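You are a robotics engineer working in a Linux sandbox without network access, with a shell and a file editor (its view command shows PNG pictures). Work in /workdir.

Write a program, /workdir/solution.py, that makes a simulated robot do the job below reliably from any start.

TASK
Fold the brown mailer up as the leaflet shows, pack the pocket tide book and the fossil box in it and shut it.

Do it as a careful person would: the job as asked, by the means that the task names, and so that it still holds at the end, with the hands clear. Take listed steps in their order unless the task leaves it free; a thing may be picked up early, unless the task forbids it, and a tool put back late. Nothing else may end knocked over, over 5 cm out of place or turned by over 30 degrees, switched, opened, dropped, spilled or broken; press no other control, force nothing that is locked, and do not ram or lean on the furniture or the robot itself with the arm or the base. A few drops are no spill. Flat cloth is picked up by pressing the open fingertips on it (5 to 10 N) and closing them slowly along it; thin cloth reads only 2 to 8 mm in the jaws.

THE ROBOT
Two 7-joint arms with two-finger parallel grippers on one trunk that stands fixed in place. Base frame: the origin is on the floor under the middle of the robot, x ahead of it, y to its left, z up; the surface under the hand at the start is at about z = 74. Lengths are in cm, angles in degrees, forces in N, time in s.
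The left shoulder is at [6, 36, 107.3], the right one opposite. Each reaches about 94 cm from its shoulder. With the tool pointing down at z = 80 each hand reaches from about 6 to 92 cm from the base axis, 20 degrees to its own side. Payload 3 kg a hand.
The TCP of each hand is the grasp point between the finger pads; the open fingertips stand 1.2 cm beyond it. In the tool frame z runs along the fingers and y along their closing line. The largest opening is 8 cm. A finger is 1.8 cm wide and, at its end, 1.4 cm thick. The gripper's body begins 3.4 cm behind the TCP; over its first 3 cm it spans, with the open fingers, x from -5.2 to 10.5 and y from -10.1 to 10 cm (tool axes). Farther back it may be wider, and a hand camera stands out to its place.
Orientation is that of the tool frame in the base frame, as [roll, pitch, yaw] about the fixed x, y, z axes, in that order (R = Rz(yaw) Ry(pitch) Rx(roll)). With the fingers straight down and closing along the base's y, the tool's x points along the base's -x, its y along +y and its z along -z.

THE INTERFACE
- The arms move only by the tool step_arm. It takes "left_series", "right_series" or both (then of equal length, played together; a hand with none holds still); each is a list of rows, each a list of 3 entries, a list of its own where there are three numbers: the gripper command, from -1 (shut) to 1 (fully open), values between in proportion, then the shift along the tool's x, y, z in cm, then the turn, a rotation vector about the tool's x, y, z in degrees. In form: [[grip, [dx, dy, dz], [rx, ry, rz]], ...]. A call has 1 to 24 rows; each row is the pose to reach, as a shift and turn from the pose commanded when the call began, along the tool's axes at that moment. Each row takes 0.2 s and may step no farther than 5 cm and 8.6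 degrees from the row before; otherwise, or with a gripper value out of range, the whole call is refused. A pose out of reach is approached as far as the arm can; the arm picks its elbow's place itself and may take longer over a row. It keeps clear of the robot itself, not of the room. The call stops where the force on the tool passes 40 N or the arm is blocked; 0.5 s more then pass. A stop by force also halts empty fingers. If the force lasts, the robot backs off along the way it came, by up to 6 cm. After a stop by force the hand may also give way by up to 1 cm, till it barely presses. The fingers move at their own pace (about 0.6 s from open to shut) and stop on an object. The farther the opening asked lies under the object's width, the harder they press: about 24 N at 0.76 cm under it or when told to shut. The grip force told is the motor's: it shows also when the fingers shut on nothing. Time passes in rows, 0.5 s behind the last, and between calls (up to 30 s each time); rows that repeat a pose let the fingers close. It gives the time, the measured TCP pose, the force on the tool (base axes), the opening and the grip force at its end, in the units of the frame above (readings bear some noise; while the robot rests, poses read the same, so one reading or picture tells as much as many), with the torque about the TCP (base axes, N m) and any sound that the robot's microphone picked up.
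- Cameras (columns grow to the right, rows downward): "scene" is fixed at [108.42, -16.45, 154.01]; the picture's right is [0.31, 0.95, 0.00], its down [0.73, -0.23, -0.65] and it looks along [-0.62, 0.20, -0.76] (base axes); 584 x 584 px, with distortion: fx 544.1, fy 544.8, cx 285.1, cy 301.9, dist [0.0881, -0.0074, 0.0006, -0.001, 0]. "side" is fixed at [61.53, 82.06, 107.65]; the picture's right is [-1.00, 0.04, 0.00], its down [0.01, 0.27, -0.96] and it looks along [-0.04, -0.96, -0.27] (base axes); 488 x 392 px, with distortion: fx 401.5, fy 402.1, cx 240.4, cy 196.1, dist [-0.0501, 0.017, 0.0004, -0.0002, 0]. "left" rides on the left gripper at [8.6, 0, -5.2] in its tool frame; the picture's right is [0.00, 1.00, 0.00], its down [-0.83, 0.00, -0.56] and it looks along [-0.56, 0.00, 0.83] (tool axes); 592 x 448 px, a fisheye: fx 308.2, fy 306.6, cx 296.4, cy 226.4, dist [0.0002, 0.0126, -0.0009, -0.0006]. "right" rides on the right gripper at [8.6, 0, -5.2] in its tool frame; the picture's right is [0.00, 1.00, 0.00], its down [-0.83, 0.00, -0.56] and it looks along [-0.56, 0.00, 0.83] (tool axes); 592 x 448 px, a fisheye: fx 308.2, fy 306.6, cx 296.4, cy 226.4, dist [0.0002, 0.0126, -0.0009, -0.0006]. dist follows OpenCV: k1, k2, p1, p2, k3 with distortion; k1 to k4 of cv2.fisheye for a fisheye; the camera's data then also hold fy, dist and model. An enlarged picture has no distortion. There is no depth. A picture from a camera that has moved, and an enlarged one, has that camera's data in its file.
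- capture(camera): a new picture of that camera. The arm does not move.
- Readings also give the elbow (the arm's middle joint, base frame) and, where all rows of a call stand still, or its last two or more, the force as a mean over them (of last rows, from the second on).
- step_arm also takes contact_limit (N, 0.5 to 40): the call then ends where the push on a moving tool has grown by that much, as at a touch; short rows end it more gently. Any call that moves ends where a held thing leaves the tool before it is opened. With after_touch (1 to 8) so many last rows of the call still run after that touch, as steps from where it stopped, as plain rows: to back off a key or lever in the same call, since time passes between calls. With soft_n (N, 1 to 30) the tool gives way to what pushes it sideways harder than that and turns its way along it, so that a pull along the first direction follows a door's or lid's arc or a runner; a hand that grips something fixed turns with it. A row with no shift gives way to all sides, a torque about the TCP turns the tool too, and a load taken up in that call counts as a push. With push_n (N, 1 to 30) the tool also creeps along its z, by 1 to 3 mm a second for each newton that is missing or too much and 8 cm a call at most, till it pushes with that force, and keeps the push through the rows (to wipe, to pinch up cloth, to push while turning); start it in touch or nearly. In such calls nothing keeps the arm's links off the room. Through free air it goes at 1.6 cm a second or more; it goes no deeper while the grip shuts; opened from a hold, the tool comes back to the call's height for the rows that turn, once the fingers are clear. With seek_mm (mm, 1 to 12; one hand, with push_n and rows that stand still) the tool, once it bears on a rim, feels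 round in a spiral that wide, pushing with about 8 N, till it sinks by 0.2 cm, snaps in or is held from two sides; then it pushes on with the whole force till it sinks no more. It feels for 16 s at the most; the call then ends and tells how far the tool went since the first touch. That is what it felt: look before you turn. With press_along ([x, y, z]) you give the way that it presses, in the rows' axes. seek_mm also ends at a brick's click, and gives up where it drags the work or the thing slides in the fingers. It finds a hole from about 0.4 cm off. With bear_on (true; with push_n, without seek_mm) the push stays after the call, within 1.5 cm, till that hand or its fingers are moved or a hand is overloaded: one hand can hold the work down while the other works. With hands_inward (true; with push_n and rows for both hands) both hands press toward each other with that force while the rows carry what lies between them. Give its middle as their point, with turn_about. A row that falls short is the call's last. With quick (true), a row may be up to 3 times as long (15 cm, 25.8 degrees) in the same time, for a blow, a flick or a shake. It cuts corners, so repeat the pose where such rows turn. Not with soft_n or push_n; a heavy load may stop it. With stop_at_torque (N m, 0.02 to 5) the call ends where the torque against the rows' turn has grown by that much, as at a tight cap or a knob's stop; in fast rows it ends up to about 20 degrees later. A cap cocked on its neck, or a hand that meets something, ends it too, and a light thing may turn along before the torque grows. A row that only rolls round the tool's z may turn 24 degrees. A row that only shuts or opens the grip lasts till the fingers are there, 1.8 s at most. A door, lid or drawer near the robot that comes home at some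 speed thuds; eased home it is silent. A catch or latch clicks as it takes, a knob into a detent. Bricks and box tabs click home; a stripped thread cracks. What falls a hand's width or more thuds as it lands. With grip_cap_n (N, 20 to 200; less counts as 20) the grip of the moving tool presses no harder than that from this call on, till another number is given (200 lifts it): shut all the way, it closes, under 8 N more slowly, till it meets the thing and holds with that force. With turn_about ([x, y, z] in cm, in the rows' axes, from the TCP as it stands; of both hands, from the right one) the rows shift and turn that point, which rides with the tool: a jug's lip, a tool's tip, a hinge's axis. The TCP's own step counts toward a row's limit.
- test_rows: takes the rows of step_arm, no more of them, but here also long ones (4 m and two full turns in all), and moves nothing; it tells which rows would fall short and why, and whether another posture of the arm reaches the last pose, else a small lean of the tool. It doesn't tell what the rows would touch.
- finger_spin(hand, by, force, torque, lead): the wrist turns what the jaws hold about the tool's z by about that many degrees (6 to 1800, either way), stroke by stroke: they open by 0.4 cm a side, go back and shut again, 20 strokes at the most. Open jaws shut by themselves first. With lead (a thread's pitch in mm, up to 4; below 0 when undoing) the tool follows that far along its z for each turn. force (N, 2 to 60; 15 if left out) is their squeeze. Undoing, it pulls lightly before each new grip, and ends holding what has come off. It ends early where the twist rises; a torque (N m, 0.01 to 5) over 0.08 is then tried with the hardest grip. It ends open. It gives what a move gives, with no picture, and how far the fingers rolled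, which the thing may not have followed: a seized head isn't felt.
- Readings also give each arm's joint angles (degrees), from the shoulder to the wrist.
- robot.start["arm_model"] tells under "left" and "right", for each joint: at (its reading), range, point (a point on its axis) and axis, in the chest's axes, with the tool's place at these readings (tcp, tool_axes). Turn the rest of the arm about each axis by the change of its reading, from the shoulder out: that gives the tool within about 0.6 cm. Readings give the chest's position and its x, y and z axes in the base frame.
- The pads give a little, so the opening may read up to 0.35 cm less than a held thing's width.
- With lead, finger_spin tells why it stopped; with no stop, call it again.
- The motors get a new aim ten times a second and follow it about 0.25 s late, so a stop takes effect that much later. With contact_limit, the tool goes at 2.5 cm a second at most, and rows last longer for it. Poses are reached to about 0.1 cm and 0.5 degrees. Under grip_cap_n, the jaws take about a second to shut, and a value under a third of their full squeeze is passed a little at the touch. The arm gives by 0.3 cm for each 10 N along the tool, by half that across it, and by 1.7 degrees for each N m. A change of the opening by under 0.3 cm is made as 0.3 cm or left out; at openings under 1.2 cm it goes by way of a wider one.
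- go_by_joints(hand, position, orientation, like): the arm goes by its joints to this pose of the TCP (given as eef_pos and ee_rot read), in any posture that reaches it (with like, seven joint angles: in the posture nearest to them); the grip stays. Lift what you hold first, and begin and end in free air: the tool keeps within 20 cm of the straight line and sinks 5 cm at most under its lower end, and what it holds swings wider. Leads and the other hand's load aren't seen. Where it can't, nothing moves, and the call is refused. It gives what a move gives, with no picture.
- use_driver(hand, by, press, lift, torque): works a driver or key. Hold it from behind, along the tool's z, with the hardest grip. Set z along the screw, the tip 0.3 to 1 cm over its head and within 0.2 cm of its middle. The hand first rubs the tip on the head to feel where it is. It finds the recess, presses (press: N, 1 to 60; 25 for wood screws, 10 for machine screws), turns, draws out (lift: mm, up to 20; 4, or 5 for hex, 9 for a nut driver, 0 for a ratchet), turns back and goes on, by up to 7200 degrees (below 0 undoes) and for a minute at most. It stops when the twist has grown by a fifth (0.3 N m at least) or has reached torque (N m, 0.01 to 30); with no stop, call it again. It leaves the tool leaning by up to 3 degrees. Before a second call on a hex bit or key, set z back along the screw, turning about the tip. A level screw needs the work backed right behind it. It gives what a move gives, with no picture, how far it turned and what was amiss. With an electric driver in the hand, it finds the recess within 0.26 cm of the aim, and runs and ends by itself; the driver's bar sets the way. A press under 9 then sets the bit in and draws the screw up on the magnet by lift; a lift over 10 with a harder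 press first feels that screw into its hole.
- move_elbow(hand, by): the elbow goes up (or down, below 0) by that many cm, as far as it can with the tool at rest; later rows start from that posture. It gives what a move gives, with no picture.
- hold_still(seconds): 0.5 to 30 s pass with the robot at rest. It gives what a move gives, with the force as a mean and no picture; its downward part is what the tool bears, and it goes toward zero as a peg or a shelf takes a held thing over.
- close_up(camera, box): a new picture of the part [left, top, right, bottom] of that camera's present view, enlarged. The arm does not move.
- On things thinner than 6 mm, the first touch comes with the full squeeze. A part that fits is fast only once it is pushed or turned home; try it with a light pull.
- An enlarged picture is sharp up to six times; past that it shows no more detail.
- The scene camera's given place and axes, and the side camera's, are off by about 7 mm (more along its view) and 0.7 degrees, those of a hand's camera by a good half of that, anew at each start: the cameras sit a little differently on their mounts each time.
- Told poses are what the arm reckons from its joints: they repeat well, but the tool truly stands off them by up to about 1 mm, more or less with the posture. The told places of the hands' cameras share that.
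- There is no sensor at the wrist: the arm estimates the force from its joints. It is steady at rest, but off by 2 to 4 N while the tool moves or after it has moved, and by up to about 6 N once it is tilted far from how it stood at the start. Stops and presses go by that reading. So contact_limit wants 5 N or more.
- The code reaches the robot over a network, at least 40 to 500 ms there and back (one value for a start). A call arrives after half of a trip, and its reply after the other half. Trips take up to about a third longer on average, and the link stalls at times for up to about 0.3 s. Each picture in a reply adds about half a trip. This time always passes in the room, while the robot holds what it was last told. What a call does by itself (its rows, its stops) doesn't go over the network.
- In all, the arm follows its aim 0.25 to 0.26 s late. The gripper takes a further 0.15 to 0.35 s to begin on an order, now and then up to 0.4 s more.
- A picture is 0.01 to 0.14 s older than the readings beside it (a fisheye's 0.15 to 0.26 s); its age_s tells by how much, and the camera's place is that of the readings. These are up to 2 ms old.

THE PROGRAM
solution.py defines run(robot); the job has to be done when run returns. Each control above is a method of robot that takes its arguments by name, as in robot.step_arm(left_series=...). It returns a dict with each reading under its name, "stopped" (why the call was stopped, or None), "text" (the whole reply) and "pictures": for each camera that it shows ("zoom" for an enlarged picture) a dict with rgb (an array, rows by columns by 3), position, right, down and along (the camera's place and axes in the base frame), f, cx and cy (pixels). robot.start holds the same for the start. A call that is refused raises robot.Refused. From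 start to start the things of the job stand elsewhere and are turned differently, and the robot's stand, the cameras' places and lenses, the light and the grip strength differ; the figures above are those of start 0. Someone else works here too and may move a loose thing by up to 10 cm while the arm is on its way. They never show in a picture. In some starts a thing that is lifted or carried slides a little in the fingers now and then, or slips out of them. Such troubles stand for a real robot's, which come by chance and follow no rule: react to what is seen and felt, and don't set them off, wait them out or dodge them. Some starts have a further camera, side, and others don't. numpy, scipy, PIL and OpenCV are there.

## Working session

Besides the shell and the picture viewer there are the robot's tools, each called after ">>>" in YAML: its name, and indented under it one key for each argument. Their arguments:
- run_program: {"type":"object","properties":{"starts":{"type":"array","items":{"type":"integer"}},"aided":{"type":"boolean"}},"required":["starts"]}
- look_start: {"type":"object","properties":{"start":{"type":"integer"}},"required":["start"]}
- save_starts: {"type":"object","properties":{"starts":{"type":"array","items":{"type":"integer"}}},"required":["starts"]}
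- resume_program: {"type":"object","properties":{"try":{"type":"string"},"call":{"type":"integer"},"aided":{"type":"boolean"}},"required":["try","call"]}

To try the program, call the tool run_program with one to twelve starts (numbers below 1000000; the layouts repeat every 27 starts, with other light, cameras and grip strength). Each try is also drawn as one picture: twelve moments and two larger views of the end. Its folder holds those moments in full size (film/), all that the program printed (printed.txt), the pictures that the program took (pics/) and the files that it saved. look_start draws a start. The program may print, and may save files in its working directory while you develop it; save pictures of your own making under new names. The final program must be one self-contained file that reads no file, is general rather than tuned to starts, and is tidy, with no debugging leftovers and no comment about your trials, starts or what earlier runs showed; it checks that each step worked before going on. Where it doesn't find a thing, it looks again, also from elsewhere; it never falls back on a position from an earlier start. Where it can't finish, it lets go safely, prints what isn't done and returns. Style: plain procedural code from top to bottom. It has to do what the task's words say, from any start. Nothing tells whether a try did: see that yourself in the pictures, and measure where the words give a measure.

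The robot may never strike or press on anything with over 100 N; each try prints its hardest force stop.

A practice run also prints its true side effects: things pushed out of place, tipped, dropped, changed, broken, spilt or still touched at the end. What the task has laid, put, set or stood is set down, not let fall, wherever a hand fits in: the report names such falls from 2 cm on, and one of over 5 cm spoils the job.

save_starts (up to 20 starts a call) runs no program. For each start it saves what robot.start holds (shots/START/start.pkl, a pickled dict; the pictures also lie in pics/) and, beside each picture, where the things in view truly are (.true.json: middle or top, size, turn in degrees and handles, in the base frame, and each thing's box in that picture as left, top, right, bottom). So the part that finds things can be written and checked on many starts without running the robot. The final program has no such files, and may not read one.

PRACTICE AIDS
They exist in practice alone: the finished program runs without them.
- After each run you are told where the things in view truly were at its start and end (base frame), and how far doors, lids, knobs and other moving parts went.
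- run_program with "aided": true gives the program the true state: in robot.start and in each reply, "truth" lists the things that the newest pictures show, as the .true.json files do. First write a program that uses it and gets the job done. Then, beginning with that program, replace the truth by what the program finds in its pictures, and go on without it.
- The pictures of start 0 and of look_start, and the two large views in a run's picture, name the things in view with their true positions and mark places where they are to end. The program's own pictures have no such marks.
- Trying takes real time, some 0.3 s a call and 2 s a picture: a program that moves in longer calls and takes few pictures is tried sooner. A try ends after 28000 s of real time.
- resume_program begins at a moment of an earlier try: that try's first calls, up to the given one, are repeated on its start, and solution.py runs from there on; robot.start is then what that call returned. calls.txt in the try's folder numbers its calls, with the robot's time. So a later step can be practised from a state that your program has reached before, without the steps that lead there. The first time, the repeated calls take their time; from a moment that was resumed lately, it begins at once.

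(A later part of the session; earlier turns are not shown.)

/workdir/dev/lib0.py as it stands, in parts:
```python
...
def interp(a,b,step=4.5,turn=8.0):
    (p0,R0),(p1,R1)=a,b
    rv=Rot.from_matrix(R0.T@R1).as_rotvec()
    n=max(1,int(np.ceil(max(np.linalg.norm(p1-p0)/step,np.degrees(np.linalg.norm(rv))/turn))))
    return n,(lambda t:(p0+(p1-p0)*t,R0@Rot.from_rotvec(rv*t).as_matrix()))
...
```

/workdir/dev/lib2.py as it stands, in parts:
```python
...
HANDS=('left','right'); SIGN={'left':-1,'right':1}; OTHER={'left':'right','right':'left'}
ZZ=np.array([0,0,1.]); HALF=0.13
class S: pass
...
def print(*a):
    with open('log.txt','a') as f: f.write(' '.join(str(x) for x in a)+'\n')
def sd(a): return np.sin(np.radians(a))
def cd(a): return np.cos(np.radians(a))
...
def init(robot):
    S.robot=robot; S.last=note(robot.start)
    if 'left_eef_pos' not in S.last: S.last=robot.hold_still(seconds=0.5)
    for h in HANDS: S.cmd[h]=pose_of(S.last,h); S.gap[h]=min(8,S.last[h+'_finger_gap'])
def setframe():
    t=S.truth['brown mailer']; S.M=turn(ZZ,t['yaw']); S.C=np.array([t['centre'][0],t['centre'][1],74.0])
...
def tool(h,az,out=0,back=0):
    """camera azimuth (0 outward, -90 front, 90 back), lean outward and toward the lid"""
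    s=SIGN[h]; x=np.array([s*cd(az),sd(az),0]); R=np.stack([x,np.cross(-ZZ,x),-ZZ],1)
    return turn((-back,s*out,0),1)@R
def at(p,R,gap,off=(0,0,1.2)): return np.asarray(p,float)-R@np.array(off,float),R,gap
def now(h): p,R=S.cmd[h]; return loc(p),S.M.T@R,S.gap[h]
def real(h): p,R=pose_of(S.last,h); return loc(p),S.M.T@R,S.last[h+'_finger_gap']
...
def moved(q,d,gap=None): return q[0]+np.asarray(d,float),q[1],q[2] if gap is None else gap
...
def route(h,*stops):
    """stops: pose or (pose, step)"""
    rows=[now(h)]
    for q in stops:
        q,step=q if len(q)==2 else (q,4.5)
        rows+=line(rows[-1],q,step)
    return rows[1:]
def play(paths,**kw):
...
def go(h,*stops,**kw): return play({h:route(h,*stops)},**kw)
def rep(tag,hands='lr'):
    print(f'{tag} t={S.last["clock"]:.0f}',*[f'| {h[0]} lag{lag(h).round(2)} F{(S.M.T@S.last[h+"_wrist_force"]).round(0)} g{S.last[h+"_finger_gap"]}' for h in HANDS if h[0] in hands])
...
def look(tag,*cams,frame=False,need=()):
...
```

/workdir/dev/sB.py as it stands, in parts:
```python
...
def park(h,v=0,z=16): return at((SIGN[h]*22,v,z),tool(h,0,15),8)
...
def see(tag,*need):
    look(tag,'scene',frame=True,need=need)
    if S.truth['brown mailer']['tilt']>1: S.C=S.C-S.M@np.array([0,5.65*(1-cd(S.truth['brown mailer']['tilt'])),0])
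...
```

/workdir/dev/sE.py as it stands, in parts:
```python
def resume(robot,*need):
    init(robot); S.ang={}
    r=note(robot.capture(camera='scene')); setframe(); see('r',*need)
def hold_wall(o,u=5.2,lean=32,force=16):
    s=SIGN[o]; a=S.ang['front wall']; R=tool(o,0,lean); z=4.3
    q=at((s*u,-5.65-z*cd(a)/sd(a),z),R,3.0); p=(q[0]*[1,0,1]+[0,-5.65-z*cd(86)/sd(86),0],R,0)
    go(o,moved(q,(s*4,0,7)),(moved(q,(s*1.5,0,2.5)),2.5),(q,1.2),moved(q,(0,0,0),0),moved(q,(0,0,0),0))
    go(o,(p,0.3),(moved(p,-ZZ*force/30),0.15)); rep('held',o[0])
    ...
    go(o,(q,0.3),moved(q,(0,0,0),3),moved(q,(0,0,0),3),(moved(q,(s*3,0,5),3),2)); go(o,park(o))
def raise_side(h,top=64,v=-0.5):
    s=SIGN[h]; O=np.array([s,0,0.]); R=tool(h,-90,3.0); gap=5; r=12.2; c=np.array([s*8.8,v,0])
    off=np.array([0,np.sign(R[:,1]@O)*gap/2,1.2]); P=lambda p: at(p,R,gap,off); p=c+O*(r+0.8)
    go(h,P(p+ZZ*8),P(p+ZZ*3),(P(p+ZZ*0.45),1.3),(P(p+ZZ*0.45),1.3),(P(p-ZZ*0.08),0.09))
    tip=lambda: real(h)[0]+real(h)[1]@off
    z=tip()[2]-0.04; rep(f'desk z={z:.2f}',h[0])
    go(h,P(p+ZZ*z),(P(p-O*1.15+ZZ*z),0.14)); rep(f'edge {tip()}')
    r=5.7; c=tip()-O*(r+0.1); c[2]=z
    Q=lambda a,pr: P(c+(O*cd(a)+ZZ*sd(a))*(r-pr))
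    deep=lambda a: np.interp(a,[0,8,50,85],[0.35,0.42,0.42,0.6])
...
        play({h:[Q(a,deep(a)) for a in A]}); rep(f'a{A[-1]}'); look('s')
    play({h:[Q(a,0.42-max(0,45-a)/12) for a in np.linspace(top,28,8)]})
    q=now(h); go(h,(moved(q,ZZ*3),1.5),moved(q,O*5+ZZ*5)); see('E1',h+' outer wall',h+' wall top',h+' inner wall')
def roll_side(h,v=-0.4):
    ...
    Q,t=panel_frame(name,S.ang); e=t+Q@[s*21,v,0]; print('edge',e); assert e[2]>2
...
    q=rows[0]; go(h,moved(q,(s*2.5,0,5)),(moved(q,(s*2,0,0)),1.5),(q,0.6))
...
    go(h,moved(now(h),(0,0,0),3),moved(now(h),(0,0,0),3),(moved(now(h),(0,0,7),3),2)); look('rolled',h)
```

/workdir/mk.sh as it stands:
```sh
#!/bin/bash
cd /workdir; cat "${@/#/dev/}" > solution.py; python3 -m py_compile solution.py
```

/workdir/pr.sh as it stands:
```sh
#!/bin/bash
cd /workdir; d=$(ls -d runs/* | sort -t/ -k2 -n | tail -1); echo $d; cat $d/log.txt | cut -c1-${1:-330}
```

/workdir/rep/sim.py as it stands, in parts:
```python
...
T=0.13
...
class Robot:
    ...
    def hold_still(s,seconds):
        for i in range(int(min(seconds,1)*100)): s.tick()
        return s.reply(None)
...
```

>>> resume_program:
  try: "038_start0"
  call: 196
  aided: true

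```text
start 0: the program ran to its end; ended at 412 s after 18 calls; force stops 0; side effects: mailer front is still touched; picture: runs/040_start0/film.png
truly, at the start (base frame, cm): brown mailer middle [49.6, 3.9, 74.1], turned -98.0 degrees; pocket tide book middle [64.6, 28.4, 75.6], turned 113.0 degrees; brown mailer inside top [50.0, 3.8, 74.3], turned -98.0 degrees; fossil box middle [55.1, -28.9, 75.6], turned -147.0 degrees; brown mailer left inner wall middle [52.2, 22.0, 74.1], turned to 0.0 degrees (shut 90.0, open 0.0); brown mailer left wall top middle [51.7, 18.8, 74.1], turned to 0.0 degrees (shut 90.0, open 0.0); brown mailer left outer wall middle [51.3, 15.5, 74.1], turned to -0.0 degrees (shut 90.0, open 0.0); brown mailer left back ear middle [59.5, 13.5, 74.1], turned to 0.0 degrees (shut 90.0, open 0.0); loan board middle [64.6, 28.4, 74.4], turned 29.0 degrees; brown mailer left front ear middle [42.8, 15.9, 74.1], turned to -0.0 degrees (shut 90.0, open 0.0); brown mailer left lid wing middle [67.9, 11.1, 74.1], turned to 0.0 degrees (shut 90.0, open 0.0); brown mailer right back ear middle [56.4, -8.2, 74.1], turned to 0.0 degrees (shut 90.0, open 0.0); brown mailer back wall middle [58.1, 2.6, 74.1], turned to -0.0 degrees (shut 90.0, open 0.0); brown mailer right lid wing middle [65.1, -8.4, 74.1], turned to 0.0 degrees (shut 90.0, open 0.0); brown mailer right inner wall middle [46.9, -14.3, 74.1], turned to 0.0 degrees (shut 90.0, open 0.0); brown mailer right wall top middle [47.4, -11.1, 74.1], turned to 0.0 degrees (shut 90.0, open 0.0)
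truly, at the end (base frame, cm): brown mailer middle [50.2, 4.0, 74.1], turned -100.0 degrees; pocket tide book middle [64.6, 28.4, 75.6], turned 113.0 degrees; brown mailer inside top [50.5, 3.9, 74.3], turned -100.0 degrees; fossil box middle [55.1, -28.9, 75.6], turned -147.0 degrees; brown mailer left inner wall middle [51.8, 13.5, 80.3], turned to 72.6 degrees (shut 90.0, open 0.0); brown mailer right front ear middle [45.6, -3.8, 77.0], turned to 91.7 degrees (shut 90.0, open 0.0); brown mailer left wall top middle [52.3, 16.2, 79.1], turned to 39.4 degrees (shut 90.0, open 0.0); brown mailer front wall middle [44.6, 4.9, 77.1], turned to 89.8 degrees (shut 90.0, open 0.0); brown mailer left front ear middle [48.5, 12.9, 77.0], turned to 89.7 degrees (shut 90.0, open 0.0); brown mailer left outer wall middle [52.0, 14.5, 76.5], turned to 51.9 degrees (shut 90.0, open 0.0); brown mailer left back ear middle [55.2, 11.8, 77.3], turned to 87.9 degrees (shut 90.0, open 0.0); brown mailer left lid wing middle [59.2, 12.4, 85.5], turned to 0.0 degrees (shut 90.0, open 0.0); brown mailer right outer wall middle [48.1, -7.7, 74.2], turned to 0.1 degrees (shut 90.0, open 0.0); brown mailer right back ear middle [52.3, -4.9, 77.3], turned to 92.2 degrees (shut 90.0, open 0.0); brown mailer lid middle [57.5, 2.7, 85.4], turned to 1.1 degrees (shut 90.0, open 0.0); brown mailer right wall top middle [47.6, -10.9, 74.2], turned to -0.4 degrees (shut 90.0, open 0.0)
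truly, parts that move: brown mailer left inner wall turns from 90 (shut) to 0 (open) degrees: 0 at the start, 0 to 124.3 on the way, 72.6 at the end; brown mailer left wall top turns from 90 (shut) to 0 (open) degrees: 0 at the start, 0 to 71.4 on the way, 39.4 at the end; brown mailer left outer wall turns from 90 (shut) to 0 (open) degrees: -0 at the start, -0 to 90.5 on the way, 51.9 at the end; brown mailer left back ear turns from 90 (shut) to 0 (open) degrees: 0 at the start, 0 to 90.3 on the way, 87.9 at the end; brown mailer left front ear turns from 90 (shut) to 0 (open) degrees: -0 at the start, -0 to 90.1 on the way, 89.7 at the end; brown mailer left lid wing turns from 90 (shut) to 0 (open) degrees: 0 at the start, 0 to 0 on the way, 0 at the end; brown mailer right back ear turns from 90 (shut) to 0 (open) degrees: 0 at the start, 0 to 92.2 on the way, 92.2 at the end; brown mailer back wall turns from 90 (shut) to 0 (open) degrees: -0 at the start, -0 to 82.4 on the way, 80.4 at the end
```

```bash
cd /workdir && ./pr.sh 200
```

```text
runs/040_start0
  [0 r] M[0.  0.  0.2] y-100.0 t0 b=80 f=90 LbE=90 LfE=90 Li=124 Lo=90 Ltop=52 RbE=92 RfE=92 ?
loose t=394 | l lag[-0.06  0.03  0.02] F[ 3. -2. -0.] g1.57 | r lag[ 0.03 -0.   -0.01] F[ 1. -2. 10.] g0.28
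  [1 w] M[0.  0.  0.2] y-100.0 t0 b=81 f=90 LbE=90 LfE=90 Li=122 Lo=90 Ltop=51 RbE=92 RfE=92
down0 z=1.91 t=397 | l lag[0.09 0.06 0.05] F[ 1. -3.  5.] g1.5 | r lag[ 0.03 -0.   -0.01] F[ 1. -2. 10.] g0.28
  [2 d] M[0.  0.  0.1] y-100.0 t0 b=81 f=90 LbE=90 LfE=90 Li=121 Lo=90 Ltop=51 RbE=92 RfE=92
down1 z=1.90 t=399 | l lag[0.1  0.07 0.29] F[-0. -5.  9.] g1.5 | r lag[ 0.03 -0.   -0.02] F[ 1. -1.  9.] g0.28
  [3 d] M[0.  0.  0.1] y-100.0 t0 b=81 f=90 LbE=90 LfE=90 Li=120 Lo=90 Ltop=52 RbE=92 RfE=92
down2 z=1.86 t=401 | l lag[0.14 0.07 0.5 ] F[-1. -6. 14.] g1.5 | r lag[ 0.03 -0.   -0.02] F[ 0. -1.  9.] g0.28
  [4 d] M[0.  0.  0.1] y-100.0 t0 b=81 f=90 LbE=90 LfE=90 Li=115 Lo=90 Ltop=57 RbE=92 RfE=92
down3 z=1.82 t=403 | l lag[0.17 0.03 0.71] F[-2. -8. 19.] g1.54 | r lag[ 0.03 -0.01 -0.02] F[ 0. -1.  9.] g0.28
  [5 d] M[0.  0.  0.1] y-100.0 t0 b=82 f=90 LbE=90 LfE=90 Li=108 Lo=90 Ltop=63 RbE=92 RfE=92
down4 z=1.75 t=405 | l lag[0.15 0.06 0.89] F[ -2. -10.  24.] g1.61 | r lag[ 0.03 -0.01 -0.02] F[ 0. -1.  9.] g0.28
  [6 d] M[0.  0.  0.1] y-100.0 t0 b=82 f=90 LbE=90 LfE=90 Li=102 Lo=90 Ltop=69 RbE=92 RfE=92
shut t=408 | l lag[0.05 0.07 0.87] F[-4. -9. 23.] g1.36 | r lag[ 0.03 -0.01 -0.02] F[ 0. -1.  9.] g0.28
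  [7 c] M[0.  0.  0.1] y-100.0 t0 b=82 f=90 LbE=90 LfE=90 Li=103 Lo=90 Ltop=71 RbE=92 RfE=92
  [8 rolled] M[0.  0.  0.2] y-100.0 t0 f=90 LbE=88 LfE=90 Li=73 Lo=52 Ltop=39 RbE=92 RfE=92
```

```bash
cd /workdir && python3 - <<'E'
s=open('dev/sE.py').read()
s=s.replace("def raise_side(h,top=85","def raise_side(h,top=64")
s=s.replace("for A in([0,0,0.8,1.6,2.4,3.4,4.6,6,8,10.5,14,18,22,26,30,34,38,42,46],np.linspace(50,top,9)):","for A in([0,0,0.8,1.6,2.4,3.4,4.6,6,8,10.5,*np.linspace(14,top,13)],):")
s=s.replace("[Q(a,0.5-max(0,60-a)/20) for a in np.linspace(top,40,7)]","[Q(a,0.42-max(0,45-a)/12) for a in np.linspace(top,28,8)]")
i=s.index("    def B(p,lean"); 
s=s[:i]+'''    def B(p,lean,g=0.4): R=tool(h,-90,lean); return at(p,R,g,(0,inner[0]*(g/2+1.4),1.2))
    p=e*[1,1,0]+ZZ*max(1.0,e[2]-2.2); a0=np.degrees(np.arctan2(p[2],s*p[0]-8.8)); r0=np.hypot(p[2],s*p[0]-8.8)
    rows=[B((s*(8.8+r*cd(a)),v,r*sd(a)),np.interp(a,[5,20,60,104],[10,20,20,0])) for a in np.r_[np.linspace(a0,30,7),np.linspace(35,106,15)] for r in [np.interp(a,[a0,30,60,106],[r0,9.0,8.2,8.0])]]
    q=rows[0]; go(h,moved(q,(s*2.5,0,5)),(moved(q,(s*2,0,0)),1.5),(q,0.6))
    for k in(rows[:7],rows[7:14],rows[14:]): play({h:k}); rep('up'); look('up')
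    R=tool(h,-90); T=lambda u,z,g: at((s*(u+g/2),v,z),R,g)
    for k in ([(7.5,7.0,0.4),(7.2,6.8,1.4),(7.0,6.6,2.4),(6.8,6.5,3.3),(6.7,6.4,3.3)],[(6.5,6.0,3.3),(6.4,5.6,3.3)],[(6.3,5.1,3.3),(6.2,4.5,3.3)],[(6.2,3.9,3.3),(6.2,3.3,3.3)],[(6.2,2.6,3.3),(6.2,2.0,3.3)]):
        play({h:[T(*x) for x in k]}); rep(f'{k[-1]}'); look('over')
    q=at((s*8.4,v,2.0),R,0); go(h,(moved(q,(0,0,0),2),0.3),q); go(h,q); rep('shut'); look('shut')
    S.last=S.robot.hold_still(seconds=2); print(S.last['text'][-100:]); rep('shut'); look('shut',h)
    go(h,moved(now(h),(0,0,0),3),moved(now(h),(0,0,0),3),(moved(now(h),(0,0,7),3),2)); look('rolled',h)
'''
open('dev/sE.py','w').write(s)
E
./mk.sh lib2.py sB.py sE.py t.py; cat > dev/t.py <<'E'
def steps(): raise_side('left'); roll_side('left'); go('left',park('left')); see('E')
def run(robot): resume(robot); steps()
def local(robot):
    init(robot); setframe(); play({h:route(h,park(h)) for h in HANDS}); hold_wall('right'); steps()
E
./mk.sh lib2.py sB.py sE.py t.py;  python3 rep/go.py "fn='local'" draw=0 "pre=dict(front_wall=82,back_wall=80,left_front_ear=91,left_back_ear=91,right_front_ear=91,right_back_ear=91)" | cut -c1-120 | grep -v "^  !! HIT near" | tail -n +4
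```

```text
a64.0 t=20 | l lag[-0.41  0.03  0.42] F[-11.   1.  12.] g5.17 | r lag[ 0.34 -0.04  0.33] F[ 9. -1.  9.] g0.25
  [0 s] M[ 0.41 -0.32  0.13] y-98.3 t0 b=73 f=90 LbE=91 LfE=91 Li=37 Ltop=20 RbE=91 RfE=91
  [1 E1] M[ 0.14 -0.34  0.13] y-97.9 t0 b=73 f=90 LbE=91 LfE=91 Li=14 Ltop=4 RbE=91 RfE=91 ?
edge [-20.72  -0.4    2.05]
up t=28 | l lag[-0.14  0.    0.09] F[-4.  0.  2.] g0.35 | r lag[ 0.15 -0.05  0.26] F[ 4. -1.  7.] g0.26
  [2 up] M[0.1  0.   0.13] y-98.1 t0 b=73 f=90 LbE=91 LfE=91 Li=54 Ltop=20 RbE=91 RfE=91
up t=30 | l lag[-0.13  0.    0.06] F[-4.  0.  2.] g0.35 | r lag[ 0.14 -0.04  0.24] F[ 4. -1.  7.] g0.26
  [3 up] M[0.1  0.01 0.13] y-98.1 t0 b=73 f=90 LbE=91 LfE=91 Li=56 Lo=29 Ltop=32 RbE=91 RfE=91
up t=32 | l lag[-0.06 -0.01  0.13] F[-2. -0.  4.] g0.37 | r lag[ 0.13 -0.04  0.23] F[ 4. -1.  6.] g0.26
  [4 up] M[0.1  0.01 0.13] y-98.1 t0 b=73 f=90 LbE=91 LfE=91 Li=56 Lo=68 Ltop=37 RbE=91 RfE=91
(6.7, 6.4, 3.3) t=34 | l lag[-0.04 -0.01  0.14] F[-1. -0.  4.] g3.28 | r lag[ 0.12 -0.04  0.22] F[ 3. -1.  6.] g0.26
  [5 over] M[0.1  0.01 0.13] y-98.1 t0 b=73 f=90 LbE=91 LfE=91 Li=54 Lo=76 Ltop=50 RbE=91 RfE=91
(6.4, 5.6, 3.3) t=34 | l lag[-0.13 -0.01  0.57] F[-4. -0. 16.] g3.3 | r lag[ 0.12 -0.04  0.21] F[ 3. -1.  6.] g0.26
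  [6 over] M[0.1  0.02 0.13] y-98.1 t0 b=73 f=90 LbE=91 LfE=91 Li=54 Lo=78 Ltop=55 RbE=91 RfE=91
(6.2, 4.5, 3.3) t=35 | l lag[-0.29 -0.01  1.58] F[-8. -0. 44.] g3.37 | r lag[ 0.11 -0.03  0.2 ] F[ 3. -1.  6.] g0.26
  [7 over] M[0.1  0.02 0.13] y-98.1 t0 b=73 f=90 LbE=91 LfE=91 Li=50 Lo=78 Ltop=60 RbE=91 RfE=91
  !! force
(6.2, 3.3, 3.3) t=36 | l lag[0. 0. 0.] F[-8. -0. 59.] g3.44 | r lag[0. 0. 0.] F[ 3. -1.  5.] g0.26
  [8 over] M[0.1  0.02 0.13] y-98.1 t0 b=74 f=90 LbE=91 LfE=91 Li=50 Lo=78 Ltop=60 RbE=91 RfE=91
  !! force
(6.2, 2.0, 3.3) t=37 | l lag[0. 0. 0.] F[-8. -0. 62.] g3.48 | r lag[0. 0. 0.] F[ 3. -1.  5.] g0.26
  [9 over] M[0.1  0.02 0.13] y-98.1 t0 b=74 f=90 LbE=91 LfE=91 Li=51 Lo=78 Ltop=60 RbE=91 RfE=91
  !! force
  !! force
shut t=37 | l lag[0. 0. 0.] F[-9. -0. 60.] g3.53 | r lag[0. 0. 0.] F[ 3. -1.  5.] g0.26
  [10 shut] M[0.1  0.02 0.13] y-98.1 t0 b=74 f=90 LbE=89 LfE=91 Li=55 Lo=78 Ltop=58 RbE=91 RfE=91
clock
shut t=38 | l lag[ 0.01  0.   -0.11] F[-9. -0. 57.] g3.51 | r lag[ 0.   -0.01 -0.01] F[ 3. -1.  5.] g0.26
  [11 shut] M[0.1  0.02 0.13] y-98.1 t0 b=75 f=90 LbE=87 LfE=91 Li=61 Lo=79 Ltop=55 RbE=91 RfE=91
  [12 rolled] M[0.02 0.03 0.13] y-98.0 t0 b=75 f=90 LbE=86 LfE=91 Li=30 Lo=40 Ltop=29 RbE=91 RfE=91
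  [13 E] M[-0.02  0.05  0.13] y-98.0 t0 b=74 f=90 LbE=86 LfE=91 Li=30 Lo=40 Ltop=29 RbE=91 RfE=91 ?

sim 43s real 15s peak 63N
```

>>> resume_program:
  try: "034_start0"
  call: 166
  aided: true

```text
start 0: the program ran to its end; ended at 398 s after 35 calls; force stops 5, the hardest at 73 N; side effects: mailer front is still touched; picture: runs/041_start0/film.png
truly, at the start (base frame, cm): brown mailer middle [49.6, 3.9, 74.1], turned -98.0 degrees; pocket tide book middle [64.6, 28.4, 75.6], turned 113.0 degrees; brown mailer inside top [50.0, 3.8, 74.3], turned -98.0 degrees; fossil box middle [55.1, -28.9, 75.6], turned -147.0 degrees; brown mailer left inner wall middle [52.2, 22.0, 74.1], turned to 0.0 degrees (shut 90.0, open 0.0); brown mailer left wall top middle [51.7, 18.8, 74.1], turned to 0.0 degrees (shut 90.0, open 0.0); brown mailer left outer wall middle [51.3, 15.5, 74.1], turned to -0.0 degrees (shut 90.0, open 0.0); brown mailer left back ear middle [59.5, 13.5, 74.1], turned to 0.0 degrees (shut 90.0, open 0.0); loan board middle [64.6, 28.4, 74.4], turned 29.0 degrees; brown mailer left front ear middle [42.8, 15.9, 74.1], turned to -0.0 degrees (shut 90.0, open 0.0); brown mailer left lid wing middle [67.9, 11.1, 74.1], turned to 0.0 degrees (shut 90.0, open 0.0); brown mailer right back ear middle [56.4, -8.2, 74.1], turned to 0.0 degrees (shut 90.0, open 0.0); brown mailer back wall middle [58.1, 2.6, 74.1], turned to -0.0 degrees (shut 90.0, open 0.0); brown mailer right lid wing middle [65.1, -8.4, 74.1], turned to 0.0 degrees (shut 90.0, open 0.0); brown mailer right inner wall middle [46.9, -14.3, 74.1], turned to 0.0 degrees (shut 90.0, open 0.0); brown mailer right wall top middle [47.4, -11.1, 74.1], turned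 to 0.0 degrees (shut 90.0, open 0.0)
truly, at the end (base frame, cm): brown mailer middle [50.3, 3.7, 74.2], turned -100.0 degrees; pocket tide book middle [64.6, 28.4, 75.6], turned 113.0 degrees; brown mailer inside top [50.7, 3.7, 74.3], turned -100.0 degrees; fossil box middle [55.1, -28.9, 75.6], turned -147.0 degrees; brown mailer right front ear middle [45.7, -4.0, 77.0], turned to 91.7 degrees (shut 90.0, open 0.0); brown mailer front wall middle [44.8, 4.7, 77.1], turned to 89.6 degrees (shut 90.0, open 0.0); brown mailer right outer wall middle [48.3, -7.9, 74.2], turned to 0.1 degrees (shut 90.0, open 0.0); brown mailer right back ear middle [52.6, -5.2, 77.4], turned to 92.2 degrees (shut 90.0, open 0.0); brown mailer right wall top middle [47.7, -11.1, 74.2], turned to -0.4 degrees (shut 90.0, open 0.0); brown mailer back wall middle [56.5, 2.7, 77.1], turned to 78.4 degrees (shut 90.0, open 0.0); brown mailer left inner wall middle [52.4, 15.5, 81.2], turned to 50.7 degrees (shut 90.0, open 0.0); brown mailer left front ear middle [48.7, 12.6, 77.0], turned to 91.8 degrees (shut 90.0, open 0.0); brown mailer right inner wall middle [47.1, -14.3, 74.2], turned to 0.4 degrees (shut 90.0, open 0.0); brown mailer left wall top middle [52.7, 16.9, 78.4], turned to 30.0 degrees (shut 90.0, open 0.0); brown mailer right lid wing middle [56.4, -7.3, 85.4], turned to 0.0 degrees (shut 90.0, open 0.0); brown mailer left lid wing middle [59.8, 12.1, 85.4], turned to 0.0 degrees (shut 90.0, open 0.0)
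truly, parts that move: brown mailer left inner wall turns from 90 (shut) to 0 (open) degrees: 0 at the start, 0 to 91.8 on the way, 50.7 at the end; brown mailer left wall top turns from 90 (shut) to 0 (open) degrees: 0 at the start, -0.3 to 53 on the way, 30 at the end; brown mailer left outer wall turns from 90 (shut) to 0 (open) degrees: -0 at the start, -0.1 to 79.2 on the way, 41.8 at the end; brown mailer left back ear turns from 90 (shut) to 0 (open) degrees: 0 at the start, 0 to 100.9 on the way, 90 at the end; brown mailer left front ear turns from 90 (shut) to 0 (open) degrees: -0 at the start, -0 to 91.8 on the way, 91.8 at the end; brown mailer left lid wing turns from 90 (shut) to 0 (open) degrees: 0 at the start, 0 to 0 on the way, 0 at the end; brown mailer right back ear turns from 90 (shut) to 0 (open) degrees: 0 at the start, 0 to 92.2 on the way, 92.2 at the end; brown mailer back wall turns from 90 (shut) to 0 (open) degrees: -0 at the start, -0 to 80.5 on the way, 78.4 at the end
```

```bash
cd /workdir && ./pr.sh 130
```

```text
runs/041_start0
  [0 r] M[0.  0.  0.1] y-100.0 t0 b=78 f=90 LbE=90 LfE=92 RbE=92 RfE=92 ?
desk z=0.04 t=349 | l lag[0.11 0.04 0.15] F[-0. -0.  1.] g5.0
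edge [-20.93  -0.47   0.07] t=352 | l lag[-0.27  0.03  0.03] F[-9.  1.  0.] g5.18 | r lag[ 0.03  0.02 -0.01] F[ 5. -3. 13.] g0.28
a64.0 t=357 | l lag[-0.21  0.07  0.48] F[-7. -2. 10.] g5.14 | r lag[ 0.18  0.06 -0.04] F[ 6. -4. 13.] g0.28
  [1 s] M[0.2  0.03 0.2 ] y-100.0 t0 b=78 f=90 LbE=90 LfE=92 Li=62 Ltop=3 RbE=92 RfE=92
  [2 E1] M[0.2  0.03 0.2 ] y-100.0 t0 b=78 f=90 LfE=92 Li=30 RbE=92 RfE=92 ?
edge [-20.27  -0.4    2.92]
up t=367 | l lag[-0.06  0.02  0.05] F[-2.  1. -0.] g0.32 | r lag[ 0.14  0.08 -0.06] F[ 4. -3. 13.] g0.28
  [3 up] M[0.  0.  0.2] y-100.0 t0 b=78 f=90 LbE=90 LfE=92 Li=59 Lo=5 Ltop=10 RbE=92 RfE=92
up t=370 | l lag[ 0.06 -0.03  0.03] F[-2. -1. -1.] g0.32 | r lag[ 0.14  0.08 -0.06] F[ 5. -3. 13.] g0.28
  [4 up] M[0.  0.  0.1] y-100.0 t0 b=78 f=90 LbE=90 LfE=92 Li=74 Lo=36 Ltop=12 RbE=92 RfE=92
up t=373 | l lag[ 0.08 -0.04  0.1 ] F[-0.  0.  2.] g0.32 | r lag[ 0.13  0.07 -0.07] F[ 5. -3. 14.] g0.28
  [5 up] M[0.  0.  0.2] y-100.0 t0 f=90 LbE=90 LfE=92 Li=76 Lo=76 Ltop=11 RbE=92 RfE=92
(6.7, 6.4, 3.3) t=376 | l lag[0.01 0.01 0.28] F[-1. -2.  7.] g3.33 | r lag[ 0.13  0.07 -0.07] F[ 4. -2. 11.] g0.28
  [6 over] M[0.  0.  0.1] y-100.0 t0 b=78 f=90 LbE=90 LfE=92 Li=92 Lo=78 Ltop=11 RbE=92 RfE=92
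(6.4, 5.6, 3.3) t=378 | l lag[-0.08  0.    1.06] F[ -5. -10.  27.] g3.43 | r lag[ 0.12  0.05 -0.08] F[ 4. -1. 11.] g0.28
  [7 over] M[-0.02  0.1   0.1 ] y-100.0 t0 b=78 f=90 LbE=90 LfE=92 Li=91 Lo=79 Ltop=12 RbE=92 RfE=92
  !! stopped in row 2 (left hand): the force on the tool passed its limit at 52 N (the readings are from after the stop); the comm
(6.2, 4.5, 3.3) t=380 | l lag[0. 0. 0.] F[-1. -1.  0.] g3.33 | r lag[0. 0. 0.] F[3. 1. 1.] g0.28
  [8 over] M[-0.03  0.2   0.2 ] y-100.0 t0 b=78 f=90 LbE=90 LfE=92 Li=65 Lo=71 Ltop=44 RbE=92 RfE=92
  !! stopped in row 2 (left hand): the force on the tool passed its limit at 50 N (the readings are from after the stop); the comm
(6.2, 3.3, 3.3) t=381 | l lag[0. 0. 0.] F[-1. -2.  3.] g3.39 | r lag[0. 0. 0.] F[4. 1. 1.] g0.28
  [9 over] M[0.06 0.21 0.1 ] y-100.0 t0 b=78 f=90 LbE=90 LfE=92 Li=64 Lo=69 Ltop=47 RbE=92 RfE=92
  !! stopped in row 2 (left hand): the force on the tool passed its limit at 51 N (the readings are from after the stop); the comm
(6.2, 2.0, 3.3) t=383 | l lag[0. 0. 0.] F[-1. -2.  3.] g3.33 | r lag[0. 0. 0.] F[ 3.  2. -0.] g0.28
  [10 over] M[-0.03  0.2   0.1 ] y-100.0 t0 b=78 f=90 LbE=90 LfE=92 Li=66 Lo=69 Ltop=46 RbE=92 RfE=92
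  !! stopped in row 7 (left hand): the force on the tool passed its limit at 47 N (the readings are from after the stop); the comm
  !! stopped in row 1 (left hand): the force on the tool passed its limit at 73 N (the readings are from after the stop); the comm
shut t=387 | l lag[0. 0. 0.] F[-1. -3.  4.] g2.17 | r lag[0. 0. 0.] F[ 5. -1. -2.] g0.28
  [11 shut] M[0.06 0.21 0.2 ] y-100.0 t0 b=80 f=90 LbE=92 LfE=92 Li=60 Lo=72 Ltop=52 RbE=92 RfE=92
xes: [[1.0, 0.0, 0.0001], [0.0, 1.0, 0.0], [-0.0001, 0.0, 1.0]]
stops so far: 5, the hardest at 73 N
shut t=390 | l lag[-0.    0.02  0.01] F[-1. -2.  5.] g2.06 | r lag[-0.01 -0.    0.01] F[ 4. -1. -2.] g0.28
  [12 shut] M[0.06 0.21 0.2 ] y-100.0 t0 b=80 f=90 LbE=90 LfE=92 Li=60 Lo=72 Ltop=52 RbE=92 RfE=92
  [13 rolled] M[0.06 0.21 0.2 ] y-100.0 t0 f=90 LbE=90 LfE=92 Li=51 Lo=42 Ltop=30 RbE=92 RfE=92
  [14 E] M[0.06 0.21 0.2 ] y-100.0 t0 b=78 f=90 LfE=92 Li=51 Ltop=30 RbE=92 RfE=92 ?
```

```bash
cd /workdir && cat > dev/t.py <<'E'
def run(robot):
    resume(robot); h='left'; S.gap['right']=0; S.gap[h]=0
    S.last=robot.hold_still(seconds=3); rep('tight'); look('w')
    q=moved(now(h),(0,0,0),0.95); go(h,q,q,q); S.last=robot.hold_still(seconds=1); rep('loose'); look('w')
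    for i in range(6):
        go(h,(moved(now(h),-ZZ*0.22),0.1)); rep(f'down{i} z={real(h)[0][2]-1.2:.2f}'); look('d')
    q=moved(now(h),(0,0,0),0); go(h,q,q,q,q,q,q); rep('shut'); look('c',h)
    go(h,moved(now(h),(0,0,0),3),moved(now(h),(0,0,0),3),(moved(now(h),(0,0,7),3),2)); look('rolled',h)
E
./mk.sh lib2.py sB.py sE.py t.py
```

```text
(no output)
```

>>> resume_program:
  try: "038_start0"
  call: 196
  aided: true

```text
start 0: the program ran to its end; ended at 419 s after 23 calls; force stops 0; side effects: mailer front is still touched; picture: runs/042_start0/film.png
truly, at the start (base frame, cm): brown mailer middle [49.6, 3.9, 74.1], turned -98.0 degrees; pocket tide book middle [64.6, 28.4, 75.6], turned 113.0 degrees; brown mailer inside top [50.0, 3.8, 74.3], turned -98.0 degrees; fossil box middle [55.1, -28.9, 75.6], turned -147.0 degrees; brown mailer left inner wall middle [52.2, 22.0, 74.1], turned to 0.0 degrees (shut 90.0, open 0.0); brown mailer left wall top middle [51.7, 18.8, 74.1], turned to 0.0 degrees (shut 90.0, open 0.0); brown mailer left outer wall middle [51.3, 15.5, 74.1], turned to -0.0 degrees (shut 90.0, open 0.0); brown mailer left back ear middle [59.5, 13.5, 74.1], turned to 0.0 degrees (shut 90.0, open 0.0); loan board middle [64.6, 28.4, 74.4], turned 29.0 degrees; brown mailer left front ear middle [42.8, 15.9, 74.1], turned to -0.0 degrees (shut 90.0, open 0.0); brown mailer left lid wing middle [67.9, 11.1, 74.1], turned to 0.0 degrees (shut 90.0, open 0.0); brown mailer right back ear middle [56.4, -8.2, 74.1], turned to 0.0 degrees (shut 90.0, open 0.0); brown mailer back wall middle [58.1, 2.6, 74.1], turned to -0.0 degrees (shut 90.0, open 0.0); brown mailer right lid wing middle [65.1, -8.4, 74.1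], turned to 0.0 degrees (shut 90.0, open 0.0); brown mailer right inner wall middle [46.9, -14.3, 74.1], turned to 0.0 degrees (shut 90.0, open 0.0); brown mailer right wall top middle [47.4, -11.1, 74.1], turned to 0.0 degrees (shut 90.0, open 0.0)
truly, at the end (base frame, cm): brown mailer middle [50.2, 4.0, 74.2], turned -100.0 degrees; pocket tide book middle [64.6, 28.4, 75.6], turned 113.0 degrees; brown mailer inside top [50.6, 3.9, 74.3], turned -100.0 degrees; fossil box middle [55.1, -28.9, 75.6], turned -147.0 degrees; brown mailer left inner wall middle [51.8, 13.5, 80.3], turned to 72.6 degrees (shut 90.0, open 0.0); brown mailer right front ear middle [45.6, -3.8, 77.0], turned to 91.7 degrees (shut 90.0, open 0.0); brown mailer left wall top middle [52.3, 16.2, 79.2], turned to 38.6 degrees (shut 90.0, open 0.0); brown mailer front wall middle [44.6, 4.9, 77.1], turned to 89.8 degrees (shut 90.0, open 0.0); brown mailer left front ear middle [48.5, 12.9, 77.0], turned to 89.8 degrees (shut 90.0, open 0.0); brown mailer left back ear middle [55.2, 11.8, 77.3], turned to 87.8 degrees (shut 90.0, open 0.0); brown mailer left outer wall middle [52.0, 14.5, 76.5], turned to 51.9 degrees (shut 90.0, open 0.0); brown mailer left lid wing middle [59.2, 12.4, 85.5], turned to 0.0 degrees (shut 90.0, open 0.0); brown mailer right outer wall middle [48.1, -7.7, 74.2], turned to 0.2 degrees (shut 90.0, open 0.0); brown mailer right back ear middle [52.3, -4.9, 77.3], turned to 92.2 degrees (shut 90.0, open 0.0); brown mailer lid middle [57.5, 2.7, 85.4], turned to 1.1 degrees (shut 90.0, open 0.0); brown mailer right wall top middle [47.6, -10.9, 74.2], turned to -0.4 degrees (shut 90.0, open 0.0)
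truly, parts that move: brown mailer left inner wall turns from 90 (shut) to 0 (open) degrees: 0 at the start, 0 to 124.3 on the way, 72.6 at the end; brown mailer left wall top turns from 90 (shut) to 0 (open) degrees: 0 at the start, 0 to 68.6 on the way, 38.6 at the end; brown mailer left outer wall turns from 90 (shut) to 0 (open) degrees: -0 at the start, -0 to 90.5 on the way, 51.9 at the end; brown mailer left back ear turns from 90 (shut) to 0 (open) degrees: 0 at the start, 0 to 90 on the way, 87.8 at the end; brown mailer left front ear turns from 90 (shut) to 0 (open) degrees: -0 at the start, -0 to 90.1 on the way, 89.8 at the end; brown mailer left lid wing turns from 90 (shut) to 0 (open) degrees: 0 at the start, 0 to 0 on the way, 0 at the end; brown mailer right back ear turns from 90 (shut) to 0 (open) degrees: 0 at the start, 0 to 92.2 on the way, 92.2 at the end; brown mailer back wall turns from 90 (shut) to 0 (open) degrees: -0 at the start, -0 to 82.5 on the way, 80.4 at the end
```

```bash
cd /workdir && ./pr.sh 130
```

```text
runs/042_start0
  [0 r] M[0.  0.  0.2] y-100.0 t0 b=80 f=90 LbE=90 LfE=90 Li=124 Lo=90 Ltop=52 RbE=92 RfE=92 ?
tight t=396 | l lag[-0.1   0.07  0.01] F[-5. -0.  1.] g0.91 | r lag[ 0.05 -0.   -0.01] F[ 1. -2. 10.] g0.28
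  [1 w] M[0.  0.  0.2] y-100.0 t0 b=81 f=90 LbE=90 LfE=90 Li=121 Lo=90 Ltop=58 RbE=92 RfE=92
loose t=400 | l lag[-0.09  0.03  0.01] F[-0. -1. -1.] g1.01 | r lag[ 0.08 -0.01 -0.05] F[ 1. -2. 10.] g0.28
  [2 w] M[0.  0.  0.2] y-100.0 t0 b=81 f=90 LbE=90 LfE=90 Li=120 Lo=90 Ltop=57 RbE=92 RfE=92
down0 z=2.04 t=402 | l lag[-0.04  0.03  0.15] F[-5. -2.  4.] g1.05 | r lag[ 0.08 -0.01 -0.06] F[ 1. -1.  9.] g0.28
  [3 d] M[0.  0.  0.1] y-100.0 t0 b=81 f=90 LbE=90 LfE=90 Li=120 Lo=90 Ltop=58 RbE=92 RfE=92
down1 z=1.87 t=404 | l lag[-0.02  0.09  0.2 ] F[-6. -2.  6.] g1.05 | r lag[ 0.09 -0.   -0.06] F[ 2. -2. 10.] g0.28
  [4 d] M[0.  0.  0.1] y-100.0 t0 b=81 f=90 LbE=90 LfE=90 Li=120 Lo=90 Ltop=58 RbE=92 RfE=92
down2 z=1.87 t=406 | l lag[-0.02  0.1   0.42] F[-6. -4. 10.] g1.05 | r lag[ 0.09 -0.01 -0.07] F[ 1. -2. 10.] g0.28
  [5 d] M[0.  0.  0.1] y-100.0 t0 b=82 f=90 LbE=90 LfE=90 Li=120 Lo=90 Ltop=58 RbE=92 RfE=92
down3 z=1.86 t=408 | l lag[-0.01  0.11  0.63] F[-6. -4. 14.] g1.08 | r lag[ 0.09 -0.01 -0.07] F[ 2. -2.  9.] g0.28
  [6 d] M[0.1  0.02 0.1 ] y-100.0 t0 b=82 f=90 LbE=90 LfE=90 Li=119 Lo=90 Ltop=59 RbE=92 RfE=92
down4 z=1.83 t=410 | l lag[-0.    0.12  0.82] F[-4. -6. 20.] g1.08 | r lag[ 0.09 -0.01 -0.08] F[ 1. -1.  9.] g0.28
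  [7 d] M[0.1  0.02 0.1 ] y-100.0 t0 b=82 f=90 LbE=90 LfE=90 Li=116 Lo=90 Ltop=62 RbE=92 RfE=92
down5 z=1.81 t=412 | l lag[0.02 0.13 1.02] F[-4. -8. 24.] g1.12 | r lag[ 0.1  -0.01 -0.08] F[ 1. -1.  8.] g0.28
  [8 d] M[0.1  0.02 0.1 ] y-100.0 t0 b=82 f=90 LbE=90 LfE=90 Li=112 Lo=90 Ltop=65 RbE=92 RfE=92
shut t=415 | l lag[-0.06  0.14  0.95] F[-7. -7. 22.] g0.91 | r lag[ 0.11 -0.01 -0.09] F[ 1. -1.  8.] g0.28
  [9 c] M[0.1  0.02 0.1 ] y-100.0 t0 b=82 f=90 LbE=90 LfE=90 Li=111 Lo=90 Ltop=69 RbE=92 RfE=92
  [10 rolled] M[0.  0.  0.1] y-100.0 t0 f=90 LbE=88 LfE=90 Li=73 Lo=52 Ltop=39 RbE=92 RfE=92
```

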